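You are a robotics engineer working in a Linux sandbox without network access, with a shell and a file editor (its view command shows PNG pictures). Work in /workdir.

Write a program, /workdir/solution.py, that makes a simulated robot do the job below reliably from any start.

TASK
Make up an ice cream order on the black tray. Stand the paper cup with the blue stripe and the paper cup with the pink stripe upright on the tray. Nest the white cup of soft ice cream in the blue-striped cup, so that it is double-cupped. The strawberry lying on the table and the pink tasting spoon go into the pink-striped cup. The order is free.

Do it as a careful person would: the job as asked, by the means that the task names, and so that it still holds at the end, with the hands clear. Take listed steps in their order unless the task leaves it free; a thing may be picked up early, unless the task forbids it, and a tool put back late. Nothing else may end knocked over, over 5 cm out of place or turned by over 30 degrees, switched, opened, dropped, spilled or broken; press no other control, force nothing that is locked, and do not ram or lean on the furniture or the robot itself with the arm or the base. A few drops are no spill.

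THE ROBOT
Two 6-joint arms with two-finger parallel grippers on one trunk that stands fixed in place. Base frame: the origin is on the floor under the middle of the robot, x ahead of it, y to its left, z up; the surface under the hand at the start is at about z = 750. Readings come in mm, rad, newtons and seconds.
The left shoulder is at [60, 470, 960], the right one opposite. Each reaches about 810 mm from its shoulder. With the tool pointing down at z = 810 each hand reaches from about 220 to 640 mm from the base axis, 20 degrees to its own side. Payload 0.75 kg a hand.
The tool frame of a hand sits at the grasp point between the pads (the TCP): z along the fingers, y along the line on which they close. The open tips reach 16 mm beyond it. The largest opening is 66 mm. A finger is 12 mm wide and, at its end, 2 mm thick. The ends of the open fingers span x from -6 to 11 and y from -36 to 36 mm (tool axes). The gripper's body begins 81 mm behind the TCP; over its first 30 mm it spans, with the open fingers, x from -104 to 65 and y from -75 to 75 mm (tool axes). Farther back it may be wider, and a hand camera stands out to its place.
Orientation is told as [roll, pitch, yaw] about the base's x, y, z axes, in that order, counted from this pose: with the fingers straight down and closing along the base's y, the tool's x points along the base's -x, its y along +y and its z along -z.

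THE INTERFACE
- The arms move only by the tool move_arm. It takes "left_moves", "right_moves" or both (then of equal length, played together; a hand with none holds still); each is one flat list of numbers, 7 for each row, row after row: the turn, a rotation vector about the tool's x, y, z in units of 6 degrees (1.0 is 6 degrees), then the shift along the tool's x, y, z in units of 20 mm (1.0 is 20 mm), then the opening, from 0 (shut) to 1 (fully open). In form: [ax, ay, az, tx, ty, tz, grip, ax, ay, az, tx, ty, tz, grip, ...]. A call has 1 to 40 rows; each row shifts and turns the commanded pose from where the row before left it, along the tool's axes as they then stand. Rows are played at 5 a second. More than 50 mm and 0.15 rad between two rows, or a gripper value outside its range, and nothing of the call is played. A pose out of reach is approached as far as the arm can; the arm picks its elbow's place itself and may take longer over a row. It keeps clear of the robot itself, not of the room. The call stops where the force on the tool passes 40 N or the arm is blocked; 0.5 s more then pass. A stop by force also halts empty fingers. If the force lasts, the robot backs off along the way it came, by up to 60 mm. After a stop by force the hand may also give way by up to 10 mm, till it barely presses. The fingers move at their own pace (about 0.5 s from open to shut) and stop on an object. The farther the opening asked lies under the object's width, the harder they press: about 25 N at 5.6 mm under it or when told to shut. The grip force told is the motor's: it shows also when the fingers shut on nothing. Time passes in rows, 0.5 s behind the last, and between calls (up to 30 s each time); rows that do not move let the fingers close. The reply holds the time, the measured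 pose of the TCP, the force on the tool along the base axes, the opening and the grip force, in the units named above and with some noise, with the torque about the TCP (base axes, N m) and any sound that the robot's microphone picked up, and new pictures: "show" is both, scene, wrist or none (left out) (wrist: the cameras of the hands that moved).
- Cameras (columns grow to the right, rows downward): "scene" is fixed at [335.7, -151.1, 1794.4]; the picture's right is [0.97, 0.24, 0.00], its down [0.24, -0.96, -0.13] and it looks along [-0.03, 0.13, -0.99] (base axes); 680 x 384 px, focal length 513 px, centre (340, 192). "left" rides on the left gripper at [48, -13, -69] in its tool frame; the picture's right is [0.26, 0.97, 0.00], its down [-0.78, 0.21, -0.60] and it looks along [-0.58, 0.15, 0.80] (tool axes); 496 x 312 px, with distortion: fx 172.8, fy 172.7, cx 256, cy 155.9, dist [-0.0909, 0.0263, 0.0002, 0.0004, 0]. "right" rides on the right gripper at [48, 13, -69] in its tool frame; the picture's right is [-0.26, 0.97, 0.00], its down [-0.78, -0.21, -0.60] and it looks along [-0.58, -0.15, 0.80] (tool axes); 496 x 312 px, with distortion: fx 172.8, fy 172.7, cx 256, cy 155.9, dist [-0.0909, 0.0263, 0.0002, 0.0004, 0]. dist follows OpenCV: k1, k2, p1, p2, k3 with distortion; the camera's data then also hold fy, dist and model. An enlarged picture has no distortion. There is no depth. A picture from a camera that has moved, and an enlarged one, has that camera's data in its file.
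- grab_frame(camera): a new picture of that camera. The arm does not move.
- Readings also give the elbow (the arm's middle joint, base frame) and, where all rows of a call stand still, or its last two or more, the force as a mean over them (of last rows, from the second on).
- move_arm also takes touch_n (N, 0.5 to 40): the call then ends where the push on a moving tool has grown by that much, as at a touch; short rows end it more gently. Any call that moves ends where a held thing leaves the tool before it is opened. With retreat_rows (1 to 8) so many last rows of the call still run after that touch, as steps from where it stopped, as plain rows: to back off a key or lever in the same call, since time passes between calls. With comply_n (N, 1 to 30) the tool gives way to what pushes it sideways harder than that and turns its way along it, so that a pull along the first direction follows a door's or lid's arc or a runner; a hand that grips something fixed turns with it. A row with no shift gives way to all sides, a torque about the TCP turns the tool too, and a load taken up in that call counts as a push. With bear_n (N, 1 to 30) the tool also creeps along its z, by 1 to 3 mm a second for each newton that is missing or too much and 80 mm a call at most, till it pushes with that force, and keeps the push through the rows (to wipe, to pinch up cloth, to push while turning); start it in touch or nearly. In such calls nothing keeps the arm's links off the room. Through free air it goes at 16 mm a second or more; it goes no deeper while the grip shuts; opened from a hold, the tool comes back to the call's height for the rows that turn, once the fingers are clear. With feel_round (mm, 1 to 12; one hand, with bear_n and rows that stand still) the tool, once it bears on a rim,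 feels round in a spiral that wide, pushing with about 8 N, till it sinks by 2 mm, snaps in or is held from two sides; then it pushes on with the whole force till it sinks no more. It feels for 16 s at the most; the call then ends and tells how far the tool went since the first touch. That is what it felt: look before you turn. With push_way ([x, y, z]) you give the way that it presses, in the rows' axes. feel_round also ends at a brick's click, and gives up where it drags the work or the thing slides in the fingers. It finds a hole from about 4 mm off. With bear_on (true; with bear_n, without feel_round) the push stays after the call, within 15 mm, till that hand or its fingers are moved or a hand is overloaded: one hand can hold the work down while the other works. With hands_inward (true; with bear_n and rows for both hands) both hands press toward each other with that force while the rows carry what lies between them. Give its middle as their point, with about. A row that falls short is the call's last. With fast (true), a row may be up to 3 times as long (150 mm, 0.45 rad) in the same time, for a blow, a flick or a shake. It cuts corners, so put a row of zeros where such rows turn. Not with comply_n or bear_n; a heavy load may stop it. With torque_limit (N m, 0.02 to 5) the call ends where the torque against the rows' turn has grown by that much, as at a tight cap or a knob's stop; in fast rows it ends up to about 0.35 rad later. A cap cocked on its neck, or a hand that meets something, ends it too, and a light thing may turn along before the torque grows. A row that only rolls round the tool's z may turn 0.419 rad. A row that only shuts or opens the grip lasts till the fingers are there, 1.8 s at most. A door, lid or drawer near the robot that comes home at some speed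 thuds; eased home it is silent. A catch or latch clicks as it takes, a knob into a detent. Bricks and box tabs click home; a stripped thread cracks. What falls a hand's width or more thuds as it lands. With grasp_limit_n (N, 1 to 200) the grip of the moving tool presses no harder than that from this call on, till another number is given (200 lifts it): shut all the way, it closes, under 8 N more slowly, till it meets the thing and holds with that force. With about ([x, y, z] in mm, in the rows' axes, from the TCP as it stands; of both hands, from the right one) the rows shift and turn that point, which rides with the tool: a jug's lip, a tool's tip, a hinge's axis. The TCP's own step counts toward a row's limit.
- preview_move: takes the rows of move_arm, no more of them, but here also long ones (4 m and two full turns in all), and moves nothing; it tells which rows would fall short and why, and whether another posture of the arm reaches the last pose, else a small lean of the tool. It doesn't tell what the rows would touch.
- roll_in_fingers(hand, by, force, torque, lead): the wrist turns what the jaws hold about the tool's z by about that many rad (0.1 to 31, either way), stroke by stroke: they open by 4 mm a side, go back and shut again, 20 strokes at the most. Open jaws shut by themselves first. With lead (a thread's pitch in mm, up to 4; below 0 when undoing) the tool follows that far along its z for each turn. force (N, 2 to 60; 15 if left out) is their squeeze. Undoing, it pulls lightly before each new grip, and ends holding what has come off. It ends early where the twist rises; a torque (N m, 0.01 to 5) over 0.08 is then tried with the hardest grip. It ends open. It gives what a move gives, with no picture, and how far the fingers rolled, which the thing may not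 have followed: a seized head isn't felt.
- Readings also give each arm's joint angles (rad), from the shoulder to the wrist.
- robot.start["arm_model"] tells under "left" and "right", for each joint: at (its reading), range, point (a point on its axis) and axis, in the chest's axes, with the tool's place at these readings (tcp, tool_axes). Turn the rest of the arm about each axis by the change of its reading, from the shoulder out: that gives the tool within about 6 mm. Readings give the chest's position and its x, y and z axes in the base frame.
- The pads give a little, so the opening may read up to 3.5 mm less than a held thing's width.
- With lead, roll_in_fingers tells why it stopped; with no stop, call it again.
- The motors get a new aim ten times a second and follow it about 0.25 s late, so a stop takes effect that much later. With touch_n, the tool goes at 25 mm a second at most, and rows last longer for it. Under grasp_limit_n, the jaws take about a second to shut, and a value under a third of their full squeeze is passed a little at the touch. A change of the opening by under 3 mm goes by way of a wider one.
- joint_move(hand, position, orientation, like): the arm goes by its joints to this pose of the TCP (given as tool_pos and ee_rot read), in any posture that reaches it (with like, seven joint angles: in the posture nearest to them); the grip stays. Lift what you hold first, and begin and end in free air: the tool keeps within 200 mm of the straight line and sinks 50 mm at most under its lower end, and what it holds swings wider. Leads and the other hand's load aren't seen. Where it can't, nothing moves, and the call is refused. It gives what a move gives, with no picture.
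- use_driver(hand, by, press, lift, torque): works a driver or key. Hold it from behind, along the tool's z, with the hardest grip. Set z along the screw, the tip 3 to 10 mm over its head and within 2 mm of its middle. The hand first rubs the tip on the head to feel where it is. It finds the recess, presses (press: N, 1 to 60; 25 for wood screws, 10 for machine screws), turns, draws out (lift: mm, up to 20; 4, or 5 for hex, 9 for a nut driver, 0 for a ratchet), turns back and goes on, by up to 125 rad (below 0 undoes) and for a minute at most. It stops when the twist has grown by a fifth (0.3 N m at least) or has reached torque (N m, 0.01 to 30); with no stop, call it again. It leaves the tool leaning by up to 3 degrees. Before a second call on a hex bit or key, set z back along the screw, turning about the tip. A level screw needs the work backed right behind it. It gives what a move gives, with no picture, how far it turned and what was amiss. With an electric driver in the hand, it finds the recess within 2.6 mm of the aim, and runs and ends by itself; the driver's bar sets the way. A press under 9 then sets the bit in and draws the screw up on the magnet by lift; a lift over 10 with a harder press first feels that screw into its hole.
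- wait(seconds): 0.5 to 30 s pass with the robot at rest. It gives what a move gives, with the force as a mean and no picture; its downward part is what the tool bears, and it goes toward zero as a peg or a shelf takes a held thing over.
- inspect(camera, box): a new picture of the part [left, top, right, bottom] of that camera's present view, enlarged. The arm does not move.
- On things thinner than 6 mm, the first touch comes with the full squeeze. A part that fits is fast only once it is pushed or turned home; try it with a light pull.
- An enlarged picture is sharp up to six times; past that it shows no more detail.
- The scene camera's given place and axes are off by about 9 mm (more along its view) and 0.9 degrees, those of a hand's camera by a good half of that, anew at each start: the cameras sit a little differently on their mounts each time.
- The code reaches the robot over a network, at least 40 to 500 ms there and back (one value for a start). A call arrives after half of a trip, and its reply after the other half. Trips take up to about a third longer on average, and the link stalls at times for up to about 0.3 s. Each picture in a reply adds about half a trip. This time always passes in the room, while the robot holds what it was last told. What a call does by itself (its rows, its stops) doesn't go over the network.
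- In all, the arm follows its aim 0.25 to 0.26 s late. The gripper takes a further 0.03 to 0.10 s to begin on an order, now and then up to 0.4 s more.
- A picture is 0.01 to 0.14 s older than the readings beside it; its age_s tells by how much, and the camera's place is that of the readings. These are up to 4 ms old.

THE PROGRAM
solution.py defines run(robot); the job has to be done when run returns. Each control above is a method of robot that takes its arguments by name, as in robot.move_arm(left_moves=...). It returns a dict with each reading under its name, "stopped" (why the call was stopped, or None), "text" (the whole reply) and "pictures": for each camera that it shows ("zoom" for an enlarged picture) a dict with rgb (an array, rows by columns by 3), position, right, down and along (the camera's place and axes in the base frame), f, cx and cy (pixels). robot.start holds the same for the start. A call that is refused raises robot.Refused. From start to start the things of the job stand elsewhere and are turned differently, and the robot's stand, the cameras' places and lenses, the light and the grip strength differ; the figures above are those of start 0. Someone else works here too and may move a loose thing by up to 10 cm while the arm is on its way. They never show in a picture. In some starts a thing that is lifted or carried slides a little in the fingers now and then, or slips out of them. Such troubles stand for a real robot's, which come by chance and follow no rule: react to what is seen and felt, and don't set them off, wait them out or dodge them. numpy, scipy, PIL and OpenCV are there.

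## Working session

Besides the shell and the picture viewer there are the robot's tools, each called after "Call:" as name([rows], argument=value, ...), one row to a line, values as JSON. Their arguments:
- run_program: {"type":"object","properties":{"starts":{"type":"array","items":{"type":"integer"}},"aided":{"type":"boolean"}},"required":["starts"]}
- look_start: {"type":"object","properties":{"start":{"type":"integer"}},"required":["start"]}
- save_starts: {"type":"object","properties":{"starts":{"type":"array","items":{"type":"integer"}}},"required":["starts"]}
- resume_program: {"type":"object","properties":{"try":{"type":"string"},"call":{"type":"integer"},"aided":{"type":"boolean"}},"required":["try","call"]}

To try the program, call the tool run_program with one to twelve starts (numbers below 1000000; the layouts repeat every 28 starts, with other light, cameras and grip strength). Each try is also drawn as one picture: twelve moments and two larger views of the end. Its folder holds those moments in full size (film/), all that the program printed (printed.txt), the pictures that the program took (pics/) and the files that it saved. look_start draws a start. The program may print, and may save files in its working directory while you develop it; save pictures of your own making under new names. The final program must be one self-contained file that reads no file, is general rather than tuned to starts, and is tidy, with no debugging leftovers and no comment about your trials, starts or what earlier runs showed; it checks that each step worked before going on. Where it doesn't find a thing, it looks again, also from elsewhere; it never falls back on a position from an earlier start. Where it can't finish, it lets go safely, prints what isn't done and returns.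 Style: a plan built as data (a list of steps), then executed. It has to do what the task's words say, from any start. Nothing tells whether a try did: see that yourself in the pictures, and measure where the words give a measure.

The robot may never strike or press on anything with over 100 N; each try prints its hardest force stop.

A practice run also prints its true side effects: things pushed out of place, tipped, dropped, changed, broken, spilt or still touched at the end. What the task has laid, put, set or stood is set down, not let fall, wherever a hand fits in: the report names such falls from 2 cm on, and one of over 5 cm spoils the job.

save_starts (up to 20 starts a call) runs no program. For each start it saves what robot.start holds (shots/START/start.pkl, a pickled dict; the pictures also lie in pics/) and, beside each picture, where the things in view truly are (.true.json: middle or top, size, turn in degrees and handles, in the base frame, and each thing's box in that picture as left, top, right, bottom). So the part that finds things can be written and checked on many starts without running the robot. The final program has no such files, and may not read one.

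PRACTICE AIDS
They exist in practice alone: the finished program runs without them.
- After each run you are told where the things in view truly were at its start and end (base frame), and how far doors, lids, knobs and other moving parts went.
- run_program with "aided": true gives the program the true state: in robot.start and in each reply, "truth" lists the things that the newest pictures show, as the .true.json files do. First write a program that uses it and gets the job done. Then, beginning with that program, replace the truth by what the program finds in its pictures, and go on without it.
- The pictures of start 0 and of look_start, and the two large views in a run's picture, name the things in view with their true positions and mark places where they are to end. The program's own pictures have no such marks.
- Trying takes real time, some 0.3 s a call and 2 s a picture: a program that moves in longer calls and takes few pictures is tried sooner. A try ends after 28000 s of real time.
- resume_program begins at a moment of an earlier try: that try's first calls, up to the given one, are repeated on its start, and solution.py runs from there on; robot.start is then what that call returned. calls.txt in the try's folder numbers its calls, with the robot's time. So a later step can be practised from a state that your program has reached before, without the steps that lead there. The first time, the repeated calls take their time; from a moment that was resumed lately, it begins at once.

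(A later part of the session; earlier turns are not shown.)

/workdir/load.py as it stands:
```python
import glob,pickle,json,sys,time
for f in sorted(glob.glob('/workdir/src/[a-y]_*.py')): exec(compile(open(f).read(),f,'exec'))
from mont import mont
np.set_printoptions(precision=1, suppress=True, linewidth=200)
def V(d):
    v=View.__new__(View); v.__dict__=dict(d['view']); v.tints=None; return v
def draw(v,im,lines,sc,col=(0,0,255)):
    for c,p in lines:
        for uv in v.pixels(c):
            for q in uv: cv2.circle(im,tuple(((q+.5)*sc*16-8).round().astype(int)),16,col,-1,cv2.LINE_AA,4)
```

Call:
run_program(starts=[112,113,119,121], aided=true)

```text
start 112: the program ran to its end; ended at 398 s after 133 calls; force stops 0; side effects: none; picture: runs/013_start112/film.png
truly, at the start (base frame, mm): blue striped paper cup middle [314.0, -99.0, 786.0], turned -132.0 degrees; serving tray middle [547.0, -141.0, 758.0], turned 96.0 degrees; small white ice cream cup middle [282.0, -239.0, 804.0], turned 174.0 degrees; pink striped paper cup middle [261.0, 171.0, 786.0], turned -129.0 degrees; strawberry middle [480.0, 166.0, 765.0], turned -82.0 degrees; tasting spoon middle [321.0, 49.0, 752.0], turned 100.0 degrees; marker pen middle [450.0, -320.0, 759.0], turned -85.0 degrees; data lead plug middle [528.0, -365.0, 753.0], turned -165.0 degrees
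truly, at the end (base frame, mm): serving tray middle [547.0, -141.0, 758.0], turned 96.0 degrees; small white ice cream cup middle [613.0, -130.0, 834.0], turned 76.0 degrees; pink striped paper cup middle [478.0, -128.0, 790.0], turned -126.0 degrees; strawberry middle [479.0, -129.0, 773.0], turned -131.0 degrees; tasting spoon middle [462.0, -135.0, 806.0], turned 80.0 degrees; paper cup middle [455.0, 540.0, 786.0], turned -40.0 degrees; sundae bowl middle [240.0, -670.0, 773.0], turned -90.0 degrees; paper cup middle [460.0, 640.0, 786.0], turned -90.0 degrees; marker pen middle [450.0, -320.0, 759.0], turned -85.0 degrees; green striped paper cup middle [565.0, 540.0, 786.0], turned 160.0 degrees; kitchen scale tare button middle [414.0, -745.0, 769.0], slid to -0.0 (shut 0.0, open 2.0); data lead plug middle [556.0, -552.0, 753.0], turned -140.0 degrees; data lead plug middle [528.0, -365.0, 753.0], turned -165.0 degrees; kitchen scale middle [500.0, -690.0, 759.0], turned -90.0 degrees; paper cup middle [570.0, 640.0, 786.0], turned 110.0 degrees; tasting spoon middle [571.0, 403.0, 752.0], turned -89.0 degrees
truly, parts that move: kitchen scale tare button slides from 0 (shut) to 2 (open) mm: -0 at the start, -0 to -0 on the way, -0 at the end
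     in place tray: True None [-5.2 -6. ]
    c106 fingers 66: opening 65.8 squeeze 0.1 tcp [ 477.9 -142.6  808.4] tilt 55 stretch 489
  [30 c109] right look at tcp [ 473.1 -193.2  865.6] corr [0.8 0.5 0.2]
      pink cup: found [0.69] [ 475.9 -134.4  754. ] in tray  moved 1.9 err [-2.1 -6.4]
SURVEY (call 109)
  [31 c111] scene, offset -15.396587459537095
      tray: found 0.89 [ 542.2 -145.6  754. ] in None  err [-4.8 -4.6] yaw err 0
      white cup: found [0.86, 0.18] [ 608.3 -137.5  754. ] in tray  err [-4.7 -7.5]
      spoon: NOT FOUND [] true [462.0, -135.0, 806.0] tilt 109 z [754.0, 858.0]
      strawberry: NOT FOUND [] true [479.0, -129.0, 773.0] tilt 0 z [758.0, 787.0]
  [32 c113] left look at tcp [268.4 299.7 961.2] corr [-1.3  1.  -0.5]
  [33 c116] right look at tcp [ 269.4 -300.9  961.5] corr [-0.4 -1.1 -1.1]
  [34 c118] right look at tcp [ 296.8 -243.7  899.4] corr [0.1 0.2 0.4]
      cup: found [0.79] [ 477.  -132.1  754. ] in tray pink moved 1.4 err [-1.  -4.1]
  [35 c120] right look at tcp [ 404.9 -186.   899.4] corr [-0.1  0.  -0.2]
      white cup: found [0.97] [ 612.4 -135.9  780. ] in blue cup  moved 26.4 err [-0.6 -5.9] true [613.0, -130.0, 834.0] tilt 0 z [780.0, 888.0]
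  [36 c122] right look at tcp [ 455.7 -153.5  907.9] corr [-0.4  0.1 -0.3]
      pink cup: found [0.9] [ 476.1 -133.2  754. ] in tray  moved 1.4 err [-1.9 -5.2]
  [37 c123] right look at tcp [ 456.1 -153.5  908.1] corr [ 0.4 -0.   0.2]
      spoon: found ([], 232) [ 476.1 -133.2  754. ] in pink cup  true [462.0, -135.0, 806.0] tilt 109 z [754.0, 858.0]
      strawberry: NOT FOUND ([], 106) true [479.0, -129.0, 773.0] tilt 0 z [758.0, 787.0]
  [38 c126] left look at tcp [468.2 261.6 969. ] corr [-0.9  1.  -1.8]
      strawberry: NOT FOUND ([], 0) true [479.0, -129.0, 773.0] tilt 0 z [758.0, 787.0]
  [39 c129] right look at tcp [ 470.7 -261.6  970.9] corr [ 0.7  0.1 -1.6]
      strawberry: NOT FOUND ([], 113) true [479.0, -129.0, 773.0] tilt 0 z [758.0, 787.0]
  [40 c131] right look at tcp [ 479.1 -235.   954.6] corr [-0.3 -0.   0.1]
      pink cup: found [0.93] [ 475.6 -132.6  754. ] in tray  moved 0.8 err [-2.4 -4.6]
  [41 c132] right look at tcp [ 479.1 -235.3  954.4] corr [-0.  -0.2 -0.2]
      strawberry: found ([], 273) [ 475.6 -132.6  754. ] in pink cup  true [479.0, -129.0, 773.0] tilt 0 z [758.0, 787.0]
   missing [] left [] others [array([562.7, 533.1]), array([452.3, 533.7])] shift [array([  4.4, -11.5,   0.7]), array([-11.5,  -5.1,   0.2])]
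wall 790 calls 133

start 113: the program ran to its end; ended at 638 s after 241 calls; force stops 3, the hardest at 40 N; side effects: none; picture: runs/013_start113/film.png
truly, at the start (base frame, mm): blue striped paper cup middle [300.0, -61.0, 786.0], turned 7.0 degrees; serving tray middle [594.0, -58.0, 758.0], turned 93.0 degrees; small white ice cream cup middle [351.0, -241.0, 804.0], turned -35.0 degrees; pink striped paper cup middle [416.0, 267.0, 786.0], turned -104.0 degrees; strawberry middle [684.0, 205.0, 765.0], turned 6.0 degrees; tasting spoon middle [411.0, 159.0, 752.0], turned -40.0 degrees; marker pen middle [500.0, -270.0, 759.0], turned -85.0 degrees
truly, at the end (base frame, mm): blue striped paper cup middle [660.0, -77.0, 790.0], turned -99.0 degrees; serving tray middle [594.0, -58.0, 758.0], turned 93.0 degrees; small white ice cream cup middle [660.0, -77.0, 834.0], turned -127.0 degrees; pink striped paper cup middle [535.0, -60.0, 790.0], turned -88.0 degrees; strawberry middle [532.0, -63.0, 775.0], turned -4.0 degrees; tasting spoon middle [416.0, 161.0, 752.0], turned -40.0 degrees; sundae bowl middle [290.0, -620.0, 773.0], turned -90.0 degrees; paper cup middle [505.0, 590.0, 786.0], turned -40.0 degrees; sundae bowl middle [290.0, -755.0, 773.0], turned -90.0 degrees; kitchen scale tare button middle [464.0, -695.0, 769.0], slid to -0.0 (shut 0.0, open 2.0); paper cup middle [510.0, 690.0, 786.0], turned -90.0 degrees; kitchen scale middle [550.0, -640.0, 759.0], turned -90.0 degrees; marker pen middle [500.0, -270.0, 759.0], turned -85.0 degrees; data lead plug middle [606.0, -502.0, 753.0], turned -140.0 degrees; green striped paper cup middle [615.0, 590.0, 786.0], turned 160.0 degrees; dial middle [480.0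, -820.0, 798.0], turned to 0.0 degrees (shut 0.0, open 355.0)
truly, parts that move: dial turns from 0 (shut) to 355 (open) degrees: 0 at the start, 0 to 0 on the way, 0 at the end; kitchen scale tare button slides from 0 (shut) to 2 (open) mm: -0 at the start, -0 to -0 on the way, -0 at the end
  c205 settle(3) [-5.2  7.5  1. ] -> [-1.2  2.7  0.1]
  [57 c206] right look at tcp [313.3 -47.6 803.2] corr [-0.6 -0.6  0.2]
      in place pink cup: True (array([-1.1, -0.3,  3.2]), 0.54) [3.4 5.5]
    c210 settle(1.5) [-2.3  4.   0. ] -> [-5.5 -0.3 -4.8]
    c211 fingers 52: opening 53.6 squeeze 4.9 tcp [350.5 -26.2 798. ] tilt 33 stretch 426
    c213 settle(6) [-4.5  4.  -5.7] -> [-1.9  3.1  1.5]
    c213 lifted: opening 53.1 squeeze 3.2
    c216 settle(3) [-1.2  1.7 -7. ] -> [-2.6 -1.  -7.9]
  [58 c217] scene, offset -0.6680470697958434
      tray: found 0.89 [595.  -57.4 754. ] in None  moved 0.8 err [1.  0.6] yaw err -0
      in place tray: True None [1.  0.6]
    c221 settle(1.5) [-6.2  2.1 -7.9] -> [-0.5  0.9 -2.8]
    c222 fingers 66: opening 66.0 squeeze 0.1 tcp [526.  -61.1 806. ] tilt 34 stretch 507
    c224 settle(6) [ -6.    3.4 -10.5] -> [-3.1  0.9 -1.3]
  [59 c226] right look at tcp [462.3 -73.8 828.2] corr [-0.1 -0.1  0.4]
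      pink cup: found [0.78] [537.2 -57.6 754. ] in tray  moved 7.0 err [2.2 2.4]
SURVEY (call 226)
  [60 c228] scene, offset -0.6680470697958434
      tray: found 0.92 [595.6 -57.2 754. ] in None  err [1.6 0.8] yaw err -0
      white cup: found [0.74, 0.16] [663.1 -75.1 754. ] in tray  err [3.1 1.9]
      spoon: found [0.32] [420.  162.5 753. ] in table  err [4.  1.5] yaw err 0
      strawberry: NOT FOUND [] true [532.0, -63.0, 775.0] tilt 32 z [750.0, 800.0]
  [61 c230] left look at tcp [268.6 299.1 959.8] corr [-0.5 -0.1 -1.3]
  [62 c233] right look at tcp [ 265.5 -298.   957.1] corr [-0.1  0.1 -1. ]
  [63 c235] right look at tcp [ 395.9 -216.8  895.9] corr [-0.8 -0.4 -0.8]
      cup: found [0.81] [538.5 -56.5 754. ] in tray pink moved 1.1 err [3.5 3.5]
  [64 c237] right look at tcp [ 478.1 -178.4  899.7] corr [-0.  -0.1  0.4]
      white cup: found [0.94] [663.8 -74.4 780. ] in blue cup  moved 26.0 err [3.8 2.6] true [660.0, -77.0, 834.0] tilt 0 z [780.0, 888.0]
  [65 c239] right look at tcp [ 491.7 -136.1  951.3] corr [-0.5  0.3 -0.3]
      pink cup: found [0.93] [538.  -58.7 754. ] in tray  moved 2.3 err [3.  1.3]
  [66 c240] right look at tcp [ 491.7 -136.   951.2] corr [ 0.1  0.1 -0.1]
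      strawberry: found ([], 517) [538.  -58.7 754. ] in pink cup  true [532.0, -63.0, 775.0] tilt 32 z [750.0, 800.0]
   missing [] left ['spoon'] others [array([617.3, 590.8]), array([508.2, 590.3])] shift [array([11.3,  1.8,  2.4]), array([5.4, 5.5, 0.1])]
Not done: the spoon is not in its place (pink cup).
wall 1253 calls 241

start 119: the program crashed; ended at 94 s after 29 calls; force stops 0; side effects: paper cup broken; paper cup is still touched; picture: runs/013_start119/film.png
truly, at the start (base frame, mm): blue striped paper cup middle [273.0, -148.0, 786.0], turned -89.0 degrees; serving tray middle [626.0, -100.0, 758.0], turned -90.0 degrees; small white ice cream cup middle [384.0, -116.0, 804.0], turned -75.0 degrees; pink striped paper cup middle [495.0, 199.0, 786.0], turned -133.0 degrees; strawberry middle [663.0, 150.0, 765.0], turned 78.0 degrees; tasting spoon middle [351.0, 2.0, 752.0], turned -84.0 degrees; marker pen middle [550.0, -320.0, 759.0], turned -85.0 degrees
truly, at the end (base frame, mm): blue striped paper cup middle [273.0, -148.0, 786.0], turned -89.0 degrees; serving tray middle [626.0, -100.0, 758.0], turned -90.0 degrees; small white ice cream cup middle [384.0, -116.0, 804.0], turned -75.0 degrees; pink striped paper cup middle [505.0, 205.0, 786.0], turned -136.0 degrees; strawberry middle [663.0, 150.0, 765.0], turned 78.0 degrees; tasting spoon middle [351.0, 2.0, 752.0], turned -84.0 degrees; tasting spoon middle [671.0, 403.0, 752.0], turned -89.0 degrees; tasting spoon middle [707.0, 395.0, 752.0], turned -85.0 degrees; paper cup middle [555.0, 540.0, 786.0], turned -40.0 degrees; sundae bowl middle [340.0, -670.0, 773.0], turned -90.0 degrees; green striped paper cup middle [665.0, 540.0, 786.0],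 turned 160.0 degrees; sundae bowl middle [340.0, -805.0, 773.0], turned -90.0 degrees; marker pen middle [550.0, -320.0, 759.0], turned -85.0 degrees; kitchen scale tare button middle [514.0, -745.0, 769.0], slid to -0.0 (shut 0.0, open 2.0)
truly, parts that move: kitchen scale tare button slides from 0 (shut) to 2 (open) mm: -0 at the start, -0 to -0 on the way, -0 at the end
                      ~~~^^^^^^^^^
  File "solution.py", line 1455, in carry_out
    self.go_out(arm, pick.pose)
    ~~~~~~~~~~~^^^^^^^^^^^^^^^^
  File "solution.py", line 1543, in <lambda>
    setattr(cls, name, lambda *a, **k: f(old, *a, **k))
                                       ~^^^^^^^^^^^^^^
  File "solution.py", line 1596, in _
    old(w, arm, pose)
    ~~~^^^^^^^^^^^^^^
  File "solution.py", line 1438, in go_out
    arm.line(*self.way_back, 10)
    ~~~~~~~~^^^^^^^^^^^^^^^^^^^^
  File "solution.py", line 415, in line
    return self.follow(path, learn)
           ~~~~~~~~~~~^^^^^^^^^^^^^
  File "solution.py", line 398, in follow
    self.play(commands)
    ~~~~~~~~~^^^^^^^^^^
  File "solution.py", line 386, in play
    raise (ForceStop if "force" in why else Trouble)(f"the {self.side} arm stopped short: {why}")
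<run_path>.Trouble: the left arm stopped short: stopped in row 4 (left hand): the held thing left the tool; the commanded pose is now the measured one

During handling of the above exception, another exception occurred:

Traceback (most recent call last):
  File "solution.py", line 1608, in run
    try: _run(Logged(robot))
         ~~~~^^^^^^^^^^^^^^^
  File "solution.py", line 1509, in run
    worker.let_go()
    ~~~~~~~~~~~~~^^
  File "solution.py", line 1490, in let_go
    self.put_down(arm, next(step for step in steps if best_placing(self.world, arm, step, arm.grip).cost < 8))
    ~~~~~~~~~~~~~^^^^^^^^^^^^^^^^^^^^^^^^^^^^^^^^^^^^^^^^^^^^^^^^^^^^^^^^^^^^^^^^^^^^^^^^^^^^^^^^^^^^^^^^^^^^^
  File "solution.py", line 1469, in put_down
    pose = self.close_in(arm, target, choose).pose
           ~~~~~~~~~~~~~^^^^^^^^^^^^^^^^^^^^^
  File "solution.py", line 1431, in close_in
    arm.line(pose.tcp, pose.axes, 9)
    ~~~~~~~~^^^^^^^^^^^^^^^^^^^^^^^^
  File "solution.py", line 415, in line
    return self.follow(path, learn)
           ~~~~~~~~~~~^^^^^^^^^^^^^
  File "solution.py", line 398, in follow
    self.play(commands)
    ~~~~~~~~~^^^^^^^^^^
  File "solution.py", line 386, in play
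    raise (ForceStop if "force" in why else Trouble)(f"the {self.side} arm stopped short: {why}")
<run_path>.Trouble: the left arm stopped short: stopped in row 4 (left hand): the held thing left the tool; the commanded pose is now the measured one

start 121: the program ran to its end; ended at 347 s after 105 calls; force stops 0; side effects: paper cup tipped; picture: runs/013_start121/film.png
truly, at the start (base frame, mm): blue striped paper cup middle [327.0, -87.0, 786.0], turned 104.0 degrees; serving tray middle [637.0, -80.0, 758.0], turned -113.0 degrees; small white ice cream cup middle [307.0, -251.0, 804.0], turned -14.0 degrees; pink striped paper cup middle [521.0, 209.0, 786.0], turned -131.0 degrees; strawberry middle [631.0, 189.0, 765.0], turned -119.0 degrees; tasting spoon middle [297.0, 43.0, 752.0], turned -65.0 degrees
truly, at the end (base frame, mm): serving tray middle [637.0, -80.0, 758.0], turned -113.0 degrees; small white ice cream cup middle [574.0, -53.0, 833.0], turned -97.0 degrees; pink striped paper cup middle [592.0, 215.0, 779.0], turned -54.0 degrees; strawberry middle [631.0, 189.0, 765.0], turned -119.0 degrees; tasting spoon middle [297.0, 43.0, 752.0], turned -65.0 degrees; sundae bowl middle [340.0, -670.0, 773.0], turned -90.0 degrees; paper cup middle [555.0, 540.0, 786.0], turned -40.0 degrees; paper cup middle [560.0, 640.0, 786.0], turned -90.0 degrees; sundae bowl middle [340.0, -805.0, 773.0], turned -90.0 degrees; marker pen middle [550.0, -320.0, 759.0], turned -85.0 degrees; kitchen scale tare button middle [514.0, -745.0, 769.0], slid to -0.0 (shut 0.0, open 2.0)
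truly, parts that move: kitchen scale tare button slides from 0 (shut) to 2 (open) mm: -0 at the start, -0 to -0 on the way, -0 at the end
hite cup: found [0.77, 0.18] [575.1 -54.2 754. ] in tray  err [ 1.1 -1.2]
      spoon: found [0.39, 1.89] [301.5  41.9 753. ] in table  err [ 4.5 -1.1] yaw err 0
      strawberry: found [0.33] [631.  183.4 765. ] in table  err [-0.  -5.6] yaw err -1
      strawberry: found [0.33] [631.2 182.6 765. ] in table  moved 0.8 err [ 0.2 -6.4] yaw err -3
  [22 c69] left look at tcp [267.6 302.2 958.1] corr [-2.   1.7 -3. ]
  [23 c72] right look at tcp [ 270.1 -299.8  959.5] corr [-0.2 -0.2 -0.1]
  [24 c74] right look at tcp [ 392.6 -168.1  901.3] corr [-0.8 -0.1 -0.5]
      white cup: found [0.99] [576.9 -51.3 780. ] in blue cup  moved 26.2 err [2.9 1.7] true [574.0, -53.0, 833.0] tilt 0 z [779.0, 887.0]
  [25 c77] left look at tcp [468.5 256.9 967.6] corr [-1.1 -0.9 -1.2]
      cup: found [0.68] [559.1 537.7 750. ] in table None moved 0.8 err [ 4.1 -2.3]
  [26 c79] left look at tcp [496.6 354.8 966.7] corr [-0.   1.6  0.1]
      cup: found [0.89] [558.6 538.5 750. ] in table None moved 0.9 err [ 3.6 -1.5]
  [27 c81] left look at tcp [524.2 410.8 968. ] corr [ 1.8 -0.8  1.1]
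      cup: found [0.76] [668.5 537.3 750. ] in table None moved 1.5 err [ 3.5 -2.7]
  [28 c84] right look at tcp [ 468.3 -259.1  970.5] corr [-0.1 -0.2 -0.7]
  [29 c87] left look at tcp [297.8 127.4 968.6] corr [-2.3 -2.5 -1.7]
  [30 c89] left look at tcp [512.4 377.  900.2] corr [-0.1  2.2 -0.1]
      cup: found [0.61] [668.9 537.9 750. ] in table None moved 0.8 err [ 3.9 -2.1]
  [31 c91] left look at tcp [528.8 392.2 891.9] corr [ 0.4 -0.2  0.1]
      cup: found [0.86] [559.  539.3 750. ] in table None moved 0.9 err [ 4.  -0.7]
  [32 c94] right look at tcp [ 299.6 -129.8  968.4] corr [-0.8  0.4 -1.5]
  [33 c97] left look at tcp [330.  399.2 969. ] corr [ 0.3 -1.3 -0.9]
  [34 c99] left look at tcp [474.5 426.7 900.6] corr [-0.2  0.  -0.3]
      cup: found [0.57] [669.5 539.3 750. ] in table None moved 1.5 err [ 4.5 -0.7]
  [35 c101] left look at tcp [481.1 493.6 879.3] corr [ 0.4 -0.3  0.1]
      cup: found [0.87] [559.8 539.2 750. ] in table None moved 0.8 err [ 4.8 -0.8]
  [36 c104] right look at tcp [ 331.5 -399.6  968.6] corr [1.3 0.  0.4]
   missing ['pink cup'] left ['spoon', 'strawberry', 'pink cup'] others [array([669.5, 539.3]), array([559.8, 539.2])] shift [array([ 4.3, -5.4,  1. ]), array([5.9, 4.2, 0.2])]
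Not done: the spoon is not in its place (pink cup).
Not done: the strawberry is not in its place (pink cup).
Not done: the pink cup is not in its place (tray).
wall 696 calls 105
```

```bash
cd /workdir && ls && wc -l src/* && cat mk.sh && cat dev.py && cat show.py
```

```text
data.py
dev.py
ex1.py
ex2.py
ex3.py
ex4.py
ex5.py
ex6.py
ex7.py
ex8.py
exlib.py
fing.py
fing2.py
fric.py
lib0.py
load.py
logged.py
mk.sh
mock.py
mock2.py
mont.py
pics
plot.py
pr.sh
reg.py
runs
shots
show.py
solution.py
src
start0
state.py
t.png
t.py
t2.py
w
   78 src/a_cam.py
   77 src/b_level.py
   46 src/c_mount.py
   82 src/d_kin.py
  188 src/e_arm.py
  217 src/f_see.py
  332 src/g_things.py
  259 src/h_plan.py
  217 src/i_work.py
 1496 total
#!/bin/bash
# mk.sh [dev]: builds solution.py from src
cd /workdir
python3 - "$@" <<'P'
import glob,sys
s='\n\n\n'.join(open(f).read().strip('\n') for f in sorted(glob.glob('src/[a-y]_*.py')))+'\n'
for x in sys.argv[1:]: s+=open(x+'.py').read()
open('solution.py','w').write(s); compile(s,'solution.py','exec'); print(len(s.split('\n')),'lines')
P


# ---- development logging ----
import pickle, time, traceback
np.set_printoptions(precision=1, suppress=True, linewidth=220)
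D = dict(views=[], last=None, n=0, truth=[], log=[])
NAMES = {'blue cup': 'blue striped paper cup', 'pink cup': 'pink striped paper cup', 'white cup': 'small white ice cream cup', 'strawberry': 'strawberry', 'tray': 'serving tray', 'spoon': 'tasting spoon'}
def truth_of(name, near=None):
    c = [t for t in D['truth'] if t['name'] == NAMES.get(name) or name == 'cup' and 'cup' in t['name']]
    if name == 'spoon' and near is None: near = np.array([300, 0, 750])
    if near is not None: c.sort(key=lambda t: np.linalg.norm(np.array(t['centre'][:2]) - near[:2]))
    return c[0] if c else None
class Logged:
    def __init__(s, r): s._r = r; s.start = r.start; s.Refused = r.Refused
    def __getattr__(s, n):
        f = getattr(s._r, n)
        def g(**k):
            rep = f(**k); D['n'] += 1; D['last'] = rep
            if rep.get('pictures'): D['truth'] = rep.get('truth', [])
            if rep.get('stopped'): print('   !! call', D['n'], n, rep['stopped'][:200])
            for line in rep['text'].split('\n'):
                if 'sound' in line or 'heard' in line or 'thud' in line: print('   !! call', D['n'], line[:200])
            D['log'].append((n, k, {a: b for a, b in rep.items() if a not in ('pictures', 'arm_model')}))
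            return rep
        return g
def keep(v, name, **k):
    v.number = len(D['views']); D['views'].append(dict(view={a: b for a, b in v.__dict__.items() if a != 'tints'}, truth=D['truth'], name=f"{len(D['views'])} c{D['n']} {name}", **k))
def patch(cls, name):
    old = getattr(cls, name)
    def deco(f):
        setattr(cls, name, lambda *a, **k: f(old, *a, **k))
    return deco
@patch(Arm, 'look')
def _(old, arm, off):
    n = len(arm.sightings); before = arm.pose[0]; v = old(arm, off)
    keep(v, arm.side, pose=arm.pose, opening=arm.opening, mount=arm.mount, held=arm.held and arm.held.name, grip=arm.held and tuple(arm.grip))
    msg = f"  [{v.number} c{D['n']}] {arm.side} look at tcp {arm.pose[0]} " + (f"corr {arm.pose[0]-before}" if len(arm.sightings) > n else 'NOT LEVELLED')
    if arm.held:
        t = truth_of(arm.held.name, arm.pose[0]); att = arm.pose[1] @ arm.grip.axes.T
        mid = arm.pose[0] - att @ arm.grip.tcp + att[:, 2] * {'white cup': 54, 'spoon': 0, 'strawberry': 0}.get(arm.held.name, 35.5)
        if t: msg += f" | held {arm.held.name} model-true {mid - t['centre']} tilt {t['tilt']} op {arm.opening} sq {arm.squeeze}"
    print(msg); return v
@patch(Worker, 'scene')
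def _(old, w):
    v = old(w); keep(v, 'scene'); print(f"  [{v.number} c{D['n']}] scene, offset", w.stripe_offset); return v
@patch(Worker, 'enlarged')
def _(old, w, view, point):
    v = old(w, view, point); keep(v, 'zoom'); return v
def logged_sight(old, thing, view, world, middle, reach):
    D['score'] = None; before = thing.place; ok = old(thing, view, world, middle, reach)
    t = truth_of(thing.name, thing.place); msg = f"      {thing.name}: " + ('found' if ok else 'NOT FOUND') + f" {D['score']}"
    if ok: msg += f" {thing.place} in {thing.holder and thing.holder.name} {getattr(thing, 'colour', '') if thing.name == 'cup' else ''}" + ('' if before is None else f" moved {np.linalg.norm(thing.place - before):.1f}")
    if ok and t and not isinstance(thing.holder, Cup) or ok and t and isinstance(thing, Cup):
        msg += f" err {(thing.place - t['centre'])[:2]}"
        if not isinstance(thing, Cup): msg += f" yaw err {(np.degrees(thing.yaw) - t['yaw'] + 90 * isinstance(thing, Tray) + 180) % 360 - 180:.0f}"
    if t and (not ok or t['tilt'] > 3 or isinstance(thing.holder, Cup)): msg += f" true {t['centre']} tilt {t['tilt']} z {t['foot_top_z']}"
    print(msg); return ok
for c in (Tray, Cup, IceCream, Loose): patch(c, 'sight')(logged_sight)
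_find_cups, _find_shapes, _fit_tray, _area = find_cups, find_shapes, fit_tray, area_in_cup
def find_cups(*a):
    r = _find_cups(*a); D['score'] = [round(float(c[1]), 2) for c in r[:3]]; return r
def find_shapes(*a):
    r = _find_shapes(*a); D['score'] = [round(float(c[2]), 2) for c in r[:3]]; return r
def fit_tray(*a):
    r = _fit_tray(*a); D['score'] = round(float(r[1]), 2); return r
def area_in_cup(*a):
    r = _area(*a); D['score'] = (D['score'], int(r)); return r
@patch(Worker, 'carry_out')
def _(old, w, step):
    print(f"STEP {step.side} {step.thing} -> {step.target} {step.spot} (call {D['n']}, t {D['last'].get('clock')})"); return old(w, step)
@patch(Worker, 'survey')
def _(old, w):
    print(f"SURVEY (call {D['n']})"); old(w); print('   missing', [t.name for t in w.world.missing()], 'left', jobs_left(w.world), 'others', [c.place[:2] for c in w.world.other_cups], 'shift', [a.shift for a in w.arms.values()])
@patch(Arm, 'fingers')
def _(old, arm, width, rows=3, **k):
    old(arm, width, rows, **k); tilt = np.degrees(np.arccos(-arm.pose[1][2, 2]))
    print(f"    c{D['n']} fingers {width:.0f}: opening {arm.opening} squeeze {arm.squeeze} tcp {arm.pose[0]} tilt {tilt:.0f} stretch {stretch(arm.q):.0f}")
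@patch(Arm, 'settle')
def _(old, arm, tcp, axes, tol, tries):
    e = arm.pose[0] - tcp; old(arm, tcp, axes, tol, tries)
    if np.linalg.norm(arm.pose[0] - tcp) > 1.5 * tol or np.linalg.norm(e) > 7: print(f"    c{D['n']} settle({tol}) {e} -> {arm.pose[0] - tcp}")
@patch(Worker, 'go_out')
def _(old, w, arm, pose):
    old(w, arm, pose)
    if arm.held: print(f"    c{D['n']} lifted: opening {arm.opening} squeeze {arm.squeeze}")
_fit_cup = fit_cup
def fit_cup(*a):
    r = _fit_cup(*a); D['fit'] = (r[0] - a[1], round(float(r[1]), 2)); return r
@patch(Worker, 'in_place')
def _(old, w, arm, thing):
    D['fit'] = None; r = old(w, arm, thing); t = truth_of(thing.name, thing.place)
    print(f"      in place {thing.name}: {r} {D['fit']}", t and (thing.place - t['centre'])[:2]); return r
_run = run
def run(robot):
    t = time.time()
    try: _run(Logged(robot))
    finally:
        pickle.dump(D['views'], open('views.pkl', 'wb')); pickle.dump(D['log'], open('log.pkl', 'wb')); print('wall', round(time.time() - t), 'calls', D['n'])
from load import *
run=sys.argv[1]; D=pickle.load(open(glob.glob(f'runs/{run}*/views.pkl')[0],'rb'))
sc=float(sys.argv[2]); cols=int(sys.argv[3])
ims=[cv2.cvtColor(np.where(D[int(k)]['view']['usable'][...,None]>0,D[int(k)]['view']['rgb'],D[int(k)]['view']['rgb']//2+np.uint8([0,0,60])),cv2.COLOR_RGB2BGR) for k in sys.argv[4:]]
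mont(ims,cols,'t.png',sc,[D[int(k)]['name'] for k in sys.argv[4:]])
```

```bash
cd /workdir && cat src/a_cam* src/b_level* src/c_mount* src/d_kin*
```

```text
import copy
from collections import Counter, namedtuple

import cv2
import numpy as np
from scipy import ndimage
from scipy.optimize import least_squares
from scipy.spatial.transform import Rotation

TABLE = 750.0


def turn(rotvec):
    return Rotation.from_rotvec(np.reshape(rotvec, (-1, 3))).as_matrix().reshape(np.shape(rotvec) + (3,))


class View:
    """A picture with its camera. The columns of `axes` are right, down and along."""

    def __init__(self, picture):
        self.rgb = np.ascontiguousarray(picture["rgb"], np.uint8)
        self.place = np.array(picture["position"], float)
        u, _, vt = np.linalg.svd(np.column_stack([picture[k] for k in ("right", "down", "along")]))
        self.axes = u @ vt
        self.matrix = np.array([[picture["f"], 0, picture["cx"] - 0.5],
                                [0, picture.get("fy", picture["f"]), picture["cy"] - 0.5], [0, 0, 1.0]])
        self.dist = np.array(picture.get("dist", np.zeros(5)), float)
        self.usable, self.tints = np.ones(self.rgb.shape[:2], np.uint8), None

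    def pixels_of_local(self, local):
        depth = np.maximum(local[..., 2], 1e-3)
        x, y = np.clip(local[..., 0] / depth, -3, 3), np.clip(local[..., 1] / depth, -3, 3)
        k1, k2, p1, p2, k3 = self.dist
        r = x * x + y * y
        s = 1 + r * (k1 + r * (k2 + r * k3))
        x, y = x * s + 2 * p1 * x * y + p2 * (r + 2 * x * x), y * s + p1 * (r + 2 * y * y) + 2 * p2 * x * y
        return np.stack([x * self.matrix[0, 0] + self.matrix[0, 2], y * self.matrix[1, 1] + self.matrix[1, 2]], -1)

    def pixels(self, points):
        return self.pixels_of_local((np.asarray(points, float) - self.place) @ self.axes)

    def local_rays(self, pixels):
        flat = cv2.undistortPointsIter(np.asarray(pixels, float).reshape(-1, 1, 2), self.matrix, self.dist, None, None,
                                       (cv2.TERM_CRITERIA_COUNT, 30, 0)).reshape(-1, 2)
        return np.column_stack([flat, np.ones(len(flat))])

    def on_plane(self, pixels, z):
        rays = self.local_rays(pixels) @ self.axes.T
        return self.place + rays * ((z - self.place[2]) / np.minimum(rays[:, 2], -1e-3))[:, None]

    def sample(self, image, points):
        """The image's values at a 2-D array of points, and which of them it really shows."""
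        uv = self.pixels(points).astype(np.float32)
        seen = cv2.remap(self.usable, uv[..., 0], uv[..., 1], cv2.INTER_NEAREST) > 0
        return cv2.remap(image, uv[..., 0], uv[..., 1], cv2.INTER_LINEAR, borderMode=cv2.BORDER_REPLICATE), seen

    def silhouette(self, local):
        """A mask of the pixels that a convex body covers, given its corners in the camera's own axes."""
        mask = np.zeros_like(self.usable)
        local = local[local[:, 2] > 5]
        if len(local):
            cv2.fillConvexPoly(mask, cv2.convexHull(np.round(self.pixels_of_local(local)).astype(np.int32)), 1)
        return mask > 0

    def covered_by(self, points):
        return self.silhouette((points - self.place) @ self.axes)

    def grain(self, points):
        """Millimetres of a level surface that one pixel spans at these points, the longer way."""
        offset = points - self.place
        distance = np.linalg.norm(offset, axis=-1)
        along = np.maximum(offset @ self.axes[:, 2], 1e-3)
        return along / self.matrix[0, 0] * distance / np.maximum(-offset[..., 2], 1e-3)


def level_grid(low, high, z, step=1.0):
    x, y = np.meshgrid(np.arange(low[0], high[0], step), np.arange(low[1], high[1], step))
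    return np.stack([x, y, np.full_like(x, z)], -1)
STRIPE_PITCH = 40.4


def stripe_slip(x):
    """A distance across the cloth's stripes, less the whole stripes in it."""
    return (x + STRIPE_PITCH / 2) % STRIPE_PITCH - STRIPE_PITCH / 2


def brightness(view):
    return np.log(view.rgb.astype(np.float32).mean(2) + 15)


def stripe_marks(view, middle, reach):
    """Pixels on the middle lines of the cloth's dark stripes, which run roughly along y."""
    grid = level_grid(middle - reach, middle + reach, TABLE)
    image, seen = view.sample(brightness(view), grid)
    seen = cv2.erode((seen & (view.grain(grid) < 5)).astype(np.uint8), np.ones((9, 27), np.uint8)) > 0
    image = cv2.blur(cv2.morphologyEx(image, cv2.MORPH_OPEN, np.ones((9, 1), np.uint8)), (1, 7))
    wide_only = cv2.morphologyEx(image, cv2.MORPH_CLOSE, np.ones((1, 5), np.uint8))
    flank = cv2.blur(image, (5, 1))
    left, right = np.roll(flank, 10, 1), np.roll(flank, -10, 1)
    depth = np.minimum(left, right) - wide_only
    ridge = cv2.GaussianBlur(image, (0, 0), 6, sigmaY=0.1) - cv2.GaussianBlur(image, (0, 0), 3, sigmaY=0.1)
    before, after = np.roll(ridge, 1, 1), np.roll(ridge, -1, 1)
    found = seen & (ridge > before) & (ridge >= after) & (depth > 0.12) & (np.abs(left - right) < depth)
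    found &= ridge > 0.7 * cv2.dilate(ridge * seen, np.ones((1, 51), np.uint8))
    rows, cols = np.nonzero(found)
    spacing = np.clip(3 * view.grain(grid[rows, cols]), 3, 12).astype(int)
    rows, cols = rows[rows % spacing == 0], cols[rows % spacing == 0]
    a, b, c = before[rows, cols], ridge[rows, cols], after[rows, cols]
    points = grid[rows, cols]
    points[:, 0] += 0.5 * (a - c) / (a - 2 * b + c)
    return view.pixels(points)


def level_by_stripes(view, middle, reach, turn_doubt, height_doubt):
    """Corrects the view's axes and height so that the cloth's stripes come out parallel and evenly spaced.
    Returns the stripes' x offset, or None (and changes nothing) where too few stripes are seen."""
    marks = stripe_marks(view, middle, reach)
    if len(marks) < 60:
        return None
    rays, next_u, next_v = (view.local_rays(marks + d) @ view.axes.T for d in ((0, 0), (1, 0), (0, 1)))
    height = view.place[2] - TABLE

    def across(rays, rotations, rises):
        turned = rays @ np.swapaxes(rotations, -1, -2)
        return view.place[0] + turned[..., 0] * (height + rises) / np.maximum(-turned[..., 2], 0.02)

    here = across(rays, np.eye(3), 0)
    per_pixel = np.hypot(across(next_u, np.eye(3), 0) - here, across(next_v, np.eye(3), 0) - here)
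    near = np.argsort(per_pixel)[:int(0.6 * len(marks))]
    near = near[::max(1, len(near) // 250)]
    steps = np.linspace(-2, 2, 9)
    guesses = np.stack(np.meshgrid(steps, steps, steps, steps[::2]), -1).reshape(-1, 4)
    doubt = np.array([turn_doubt] * 3 + [height_doubt])
    scaled = guesses * doubt
    waves = np.exp(2j * np.pi / STRIPE_PITCH * across(rays[near], turn(scaled[:, :3]), scaled[:, 3:])).mean(1)

    def misfit(x, chosen):
        off = stripe_slip(across(rays[chosen], turn(x[:3] * turn_doubt), x[3] * height_doubt) - x[4])
        return np.concatenate([off / (0.5 * per_pixel[chosen] + 0.2), 2 * x[:4]])

    best = None
    for k in [len(guesses) // 2, *np.argsort(0.004 * (guesses ** 2).sum(1) - np.abs(waves))[:3]]:
        x = np.append(guesses[k], np.angle(waves[k]) * STRIPE_PITCH / (2 * np.pi))
        for chosen, width in ((near, 2), (slice(None), 2), (slice(None), 1)):
            fit = least_squares(misfit, x, args=(chosen,), loss="cauchy", f_scale=width, max_nfev=25,
                                bounds=([-3.5] * 4 + [-np.inf], [3.5] * 4 + [np.inf]))
            x = fit.x
        if best is None or fit.cost < best.cost:
            best = fit
    good = np.abs(best.fun[:-4]) < 2
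    if good.sum() < 50 or good.mean() < 0.7 or np.abs(best.x[:4]).max() > 3.4:
        return None
    view.axes = turn(best.x[:3] * turn_doubt) @ view.axes
    view.place = view.place + [0, 0, best.x[3] * height_doubt]
    return stripe_slip(best.x[4])
# One finger's outline as the hand camera sees it (tool axes; y counts outward from the jaw's opening).
FINGER_OUTLINE = np.array([[-18.5, 4.5, -31.5], [-2.2, 0.2, 16.4], [7.5, 0.6, 16.4], [12.8, 12.1, -9.5]])


def read_at(image, pixels):
    return ndimage.map_coordinates(image, [pixels[..., 1], pixels[..., 0]], order=1, mode="nearest")


def fit_mount(view, image, place, axes, opening):
    """The hand camera's true place and axes in the tool frame, from the outline of the open fingers in
    `image`. `place` and `axes` are the nominal ones."""
    points, tangents, signs = [], [], []
    for sign in (-1, 1):
        corners = (FINGER_OUTLINE + [0, opening / 2, 0]) * [1, sign, 1]
        for a, b, count, skip in zip(corners, corners[1:], (16, 4, 12), (0.06, 0.25, 0.06)):
            points += list(a + np.linspace(skip, 1 - skip, count)[:, None] * (b - a))
            tangents += [(b - a) / np.linalg.norm(b - a)] * count
            signs += [[sign]] * count
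    points, tangents, signs = np.array(points), np.array(tangents), np.array(signs)

    def outline(place, axes):
        at = view.pixels_of_local((points - place) @ axes)
        way = view.pixels_of_local((points + 0.1 * tangents - place) @ axes) - at
        return at, way[..., ::-1] * [1, -1] * signs / np.linalg.norm(way, axis=-1, keepdims=True)

    image = cv2.GaussianBlur(np.minimum(image, 110).astype(np.float32), (0, 0), 0.7)
    soft = np.log(cv2.GaussianBlur(image, (0, 0), 1.5) + 1)
    sideways = np.arange(-10, 10.1)
    shifts = np.stack(np.meshgrid(sideways, sideways, np.arange(-24, 28, 2)), -1).reshape(-1, 3) @ axes.T
    at, outward = outline(place + shifts[:, None], axes)
    contrast = np.clip(read_at(soft, at + 3 * outward) - read_at(soft, at - 3 * outward), -0.5, 0.5)
    x = np.append(shifts[contrast.mean(1).argmax()], np.zeros(3))
    for width in (7, 5, 3):
        at, outward = outline(place + x[:3], turn(x[3:] / 150) @ axes)
        steps = np.arange(-width, width + 0.01, 0.25)
        slope = ndimage.gaussian_filter1d(read_at(image, at[:, None] + steps[:, None] * outward[:, None]), 2, order=1)
        peak = slope.argmax(1)
        clear = (peak > 0) & (peak < len(steps) - 1) & (slope.max(1) > 0.7)
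        edge = at + steps[peak][:, None] * outward

        def misfit(x):
            off = ((outline(place + x[:3], turn(x[3:] / 150) @ axes)[0] - edge) * outward).sum(1)
            return np.append(off[clear] / 0.6, x[3:])

        x = least_squares(misfit, x, loss="soft_l1").x
    return place + x[:3], turn(x[3:] / 150) @ axes
SIGN = {"left": -1.0, "right": 1.0}
SHOULDER = {"left": np.array([60.0, 470, 960]), "right": np.array([60.0, -470, 960])}
UPPER_ARM, UPPER_ARM_BEND, FOREARM, HAND = 305.9, 0.1974, 300.0, 200.0
TIP = 16.4
TIPS = np.array([2.6, 0, TIP])
UP = np.array([0, 0, 1.0])
POINTING_DOWN = np.diag([-1.0, 1, -1])


def about_z(angle):
    return turn(np.multiply.outer(angle, [0, 0, 1.0]))


def about_y(angle):
    return turn(np.multiply.outer(angle, [0, 1.0, 0]))


def tool_axes(heading, tilt, spin=0.0):
    """Tool axes with the fingers leaning `tilt` from straight down toward `heading`, spun about themselves."""
    return about_z(heading) @ about_y(-np.asarray(tilt)) @ about_z(spin) @ POINTING_DOWN


def forward(side, q):
    """TCP and tool axes for joint angles (..., 6)."""
    q, s = np.asarray(q, float), SIGN[side]
    base = about_z(s * q[..., 0])
    forearm = base @ about_y(q[..., 1] + q[..., 2])
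    axes = forearm @ about_z(s * q[..., 3]) @ about_y(q[..., 4]) @ about_z(s * q[..., 5])
    upper = base @ about_y(q[..., 1] + UPPER_ARM_BEND)
    return SHOULDER[side] + UPPER_ARM * upper[..., 2] + FOREARM * forearm[..., 2] + HAND * axes[..., 2], axes


def inverse(side, tcp, axes):
    """Joint angles for tool poses (elbow up, wrist bent forward); NaN where out of reach."""
    s = SIGN[side]
    wrist = tcp - HAND * axes[..., 2] - SHOULDER[side]
    span = np.linalg.norm(wrist, axis=-1)
    near = np.clip(span, 20, UPPER_ARM + FOREARM - 0.01)
    heading = np.arctan2(wrist[..., 1], wrist[..., 0])
    line = np.arccos(wrist[..., 2] / span)
    upper = line - np.arccos((UPPER_ARM ** 2 + near ** 2 - FOREARM ** 2) / (2 * UPPER_ARM * near))
    fore = line + np.arccos((FOREARM ** 2 + near ** 2 - UPPER_ARM ** 2) / (2 * FOREARM * near))
    m = np.swapaxes(about_z(heading) @ about_y(fore), -1, -2) @ axes
    q = np.stack([s * heading, upper - UPPER_ARM_BEND, fore - upper + UPPER_ARM_BEND,
                  s * np.arctan2(m[..., 1, 2], m[..., 0, 2]), np.arccos(np.clip(m[..., 2, 2], -1, 1)),
                  s * np.arctan2(m[..., 2, 1], -m[..., 2, 0])], -1)
    return np.where((span == near)[..., None], q, np.nan)


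def stretch(q):
    """The distance from shoulder to wrist."""
    return np.sqrt(UPPER_ARM ** 2 + FOREARM ** 2 + 2 * UPPER_ARM * FOREARM * np.cos(q[..., 2] - UPPER_ARM_BEND))


def angle_between(a, b):
    return np.arccos(np.clip(((a * b).sum((-1, -2)) - 1) / 2, -1, 1))


def turning_onto(a, b):
    """The rotation vector that takes direction a to direction b."""
    axis = np.cross(a, b)
    sine = np.maximum(np.linalg.norm(axis, axis=-1, keepdims=True), 1e-9)
    return axis / sine * np.arctan2(sine, (a * b).sum(-1, keepdims=True))


def finger_points(opening, backs=np.arange(0, 80, 11)):
    """Points round both fingers' cross-sections at these distances behind the tips, in the tool frame."""
    return np.array([[TIPS + [edge * min(4.8 + 0.385 * back, 30), sign * (opening / 2 + face), -back]
                      for back in backs for edge in (-1, 0, 1) for face in (0.085 * back, min(2 + 0.39 * back, 24))]
                     for sign in (-1, 1)])


def box_points(low, high):
    sides = [np.linspace(a, b, int((b - a) / 30) + 2) for a, b in zip(low, high)]
    points = np.stack(np.meshgrid(*sides), -1).reshape(-1, 3)
    return points[((points == low) | (points == high)).any(1)]


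# The gripper's rail, camera, motor housing and wrist, in the tool frame.
HAND_PARTS = [box_points((-30, -76, -108), (42, 76, -78)), box_points((42, -25, -95), (70, 25, -70)),
              box_points((-110, -35, -150), (-60, 35, -100)), box_points((-42, -36, -240), (42, 36, -105))]
HAND_BODY = np.vstack(HAND_PARTS)
```

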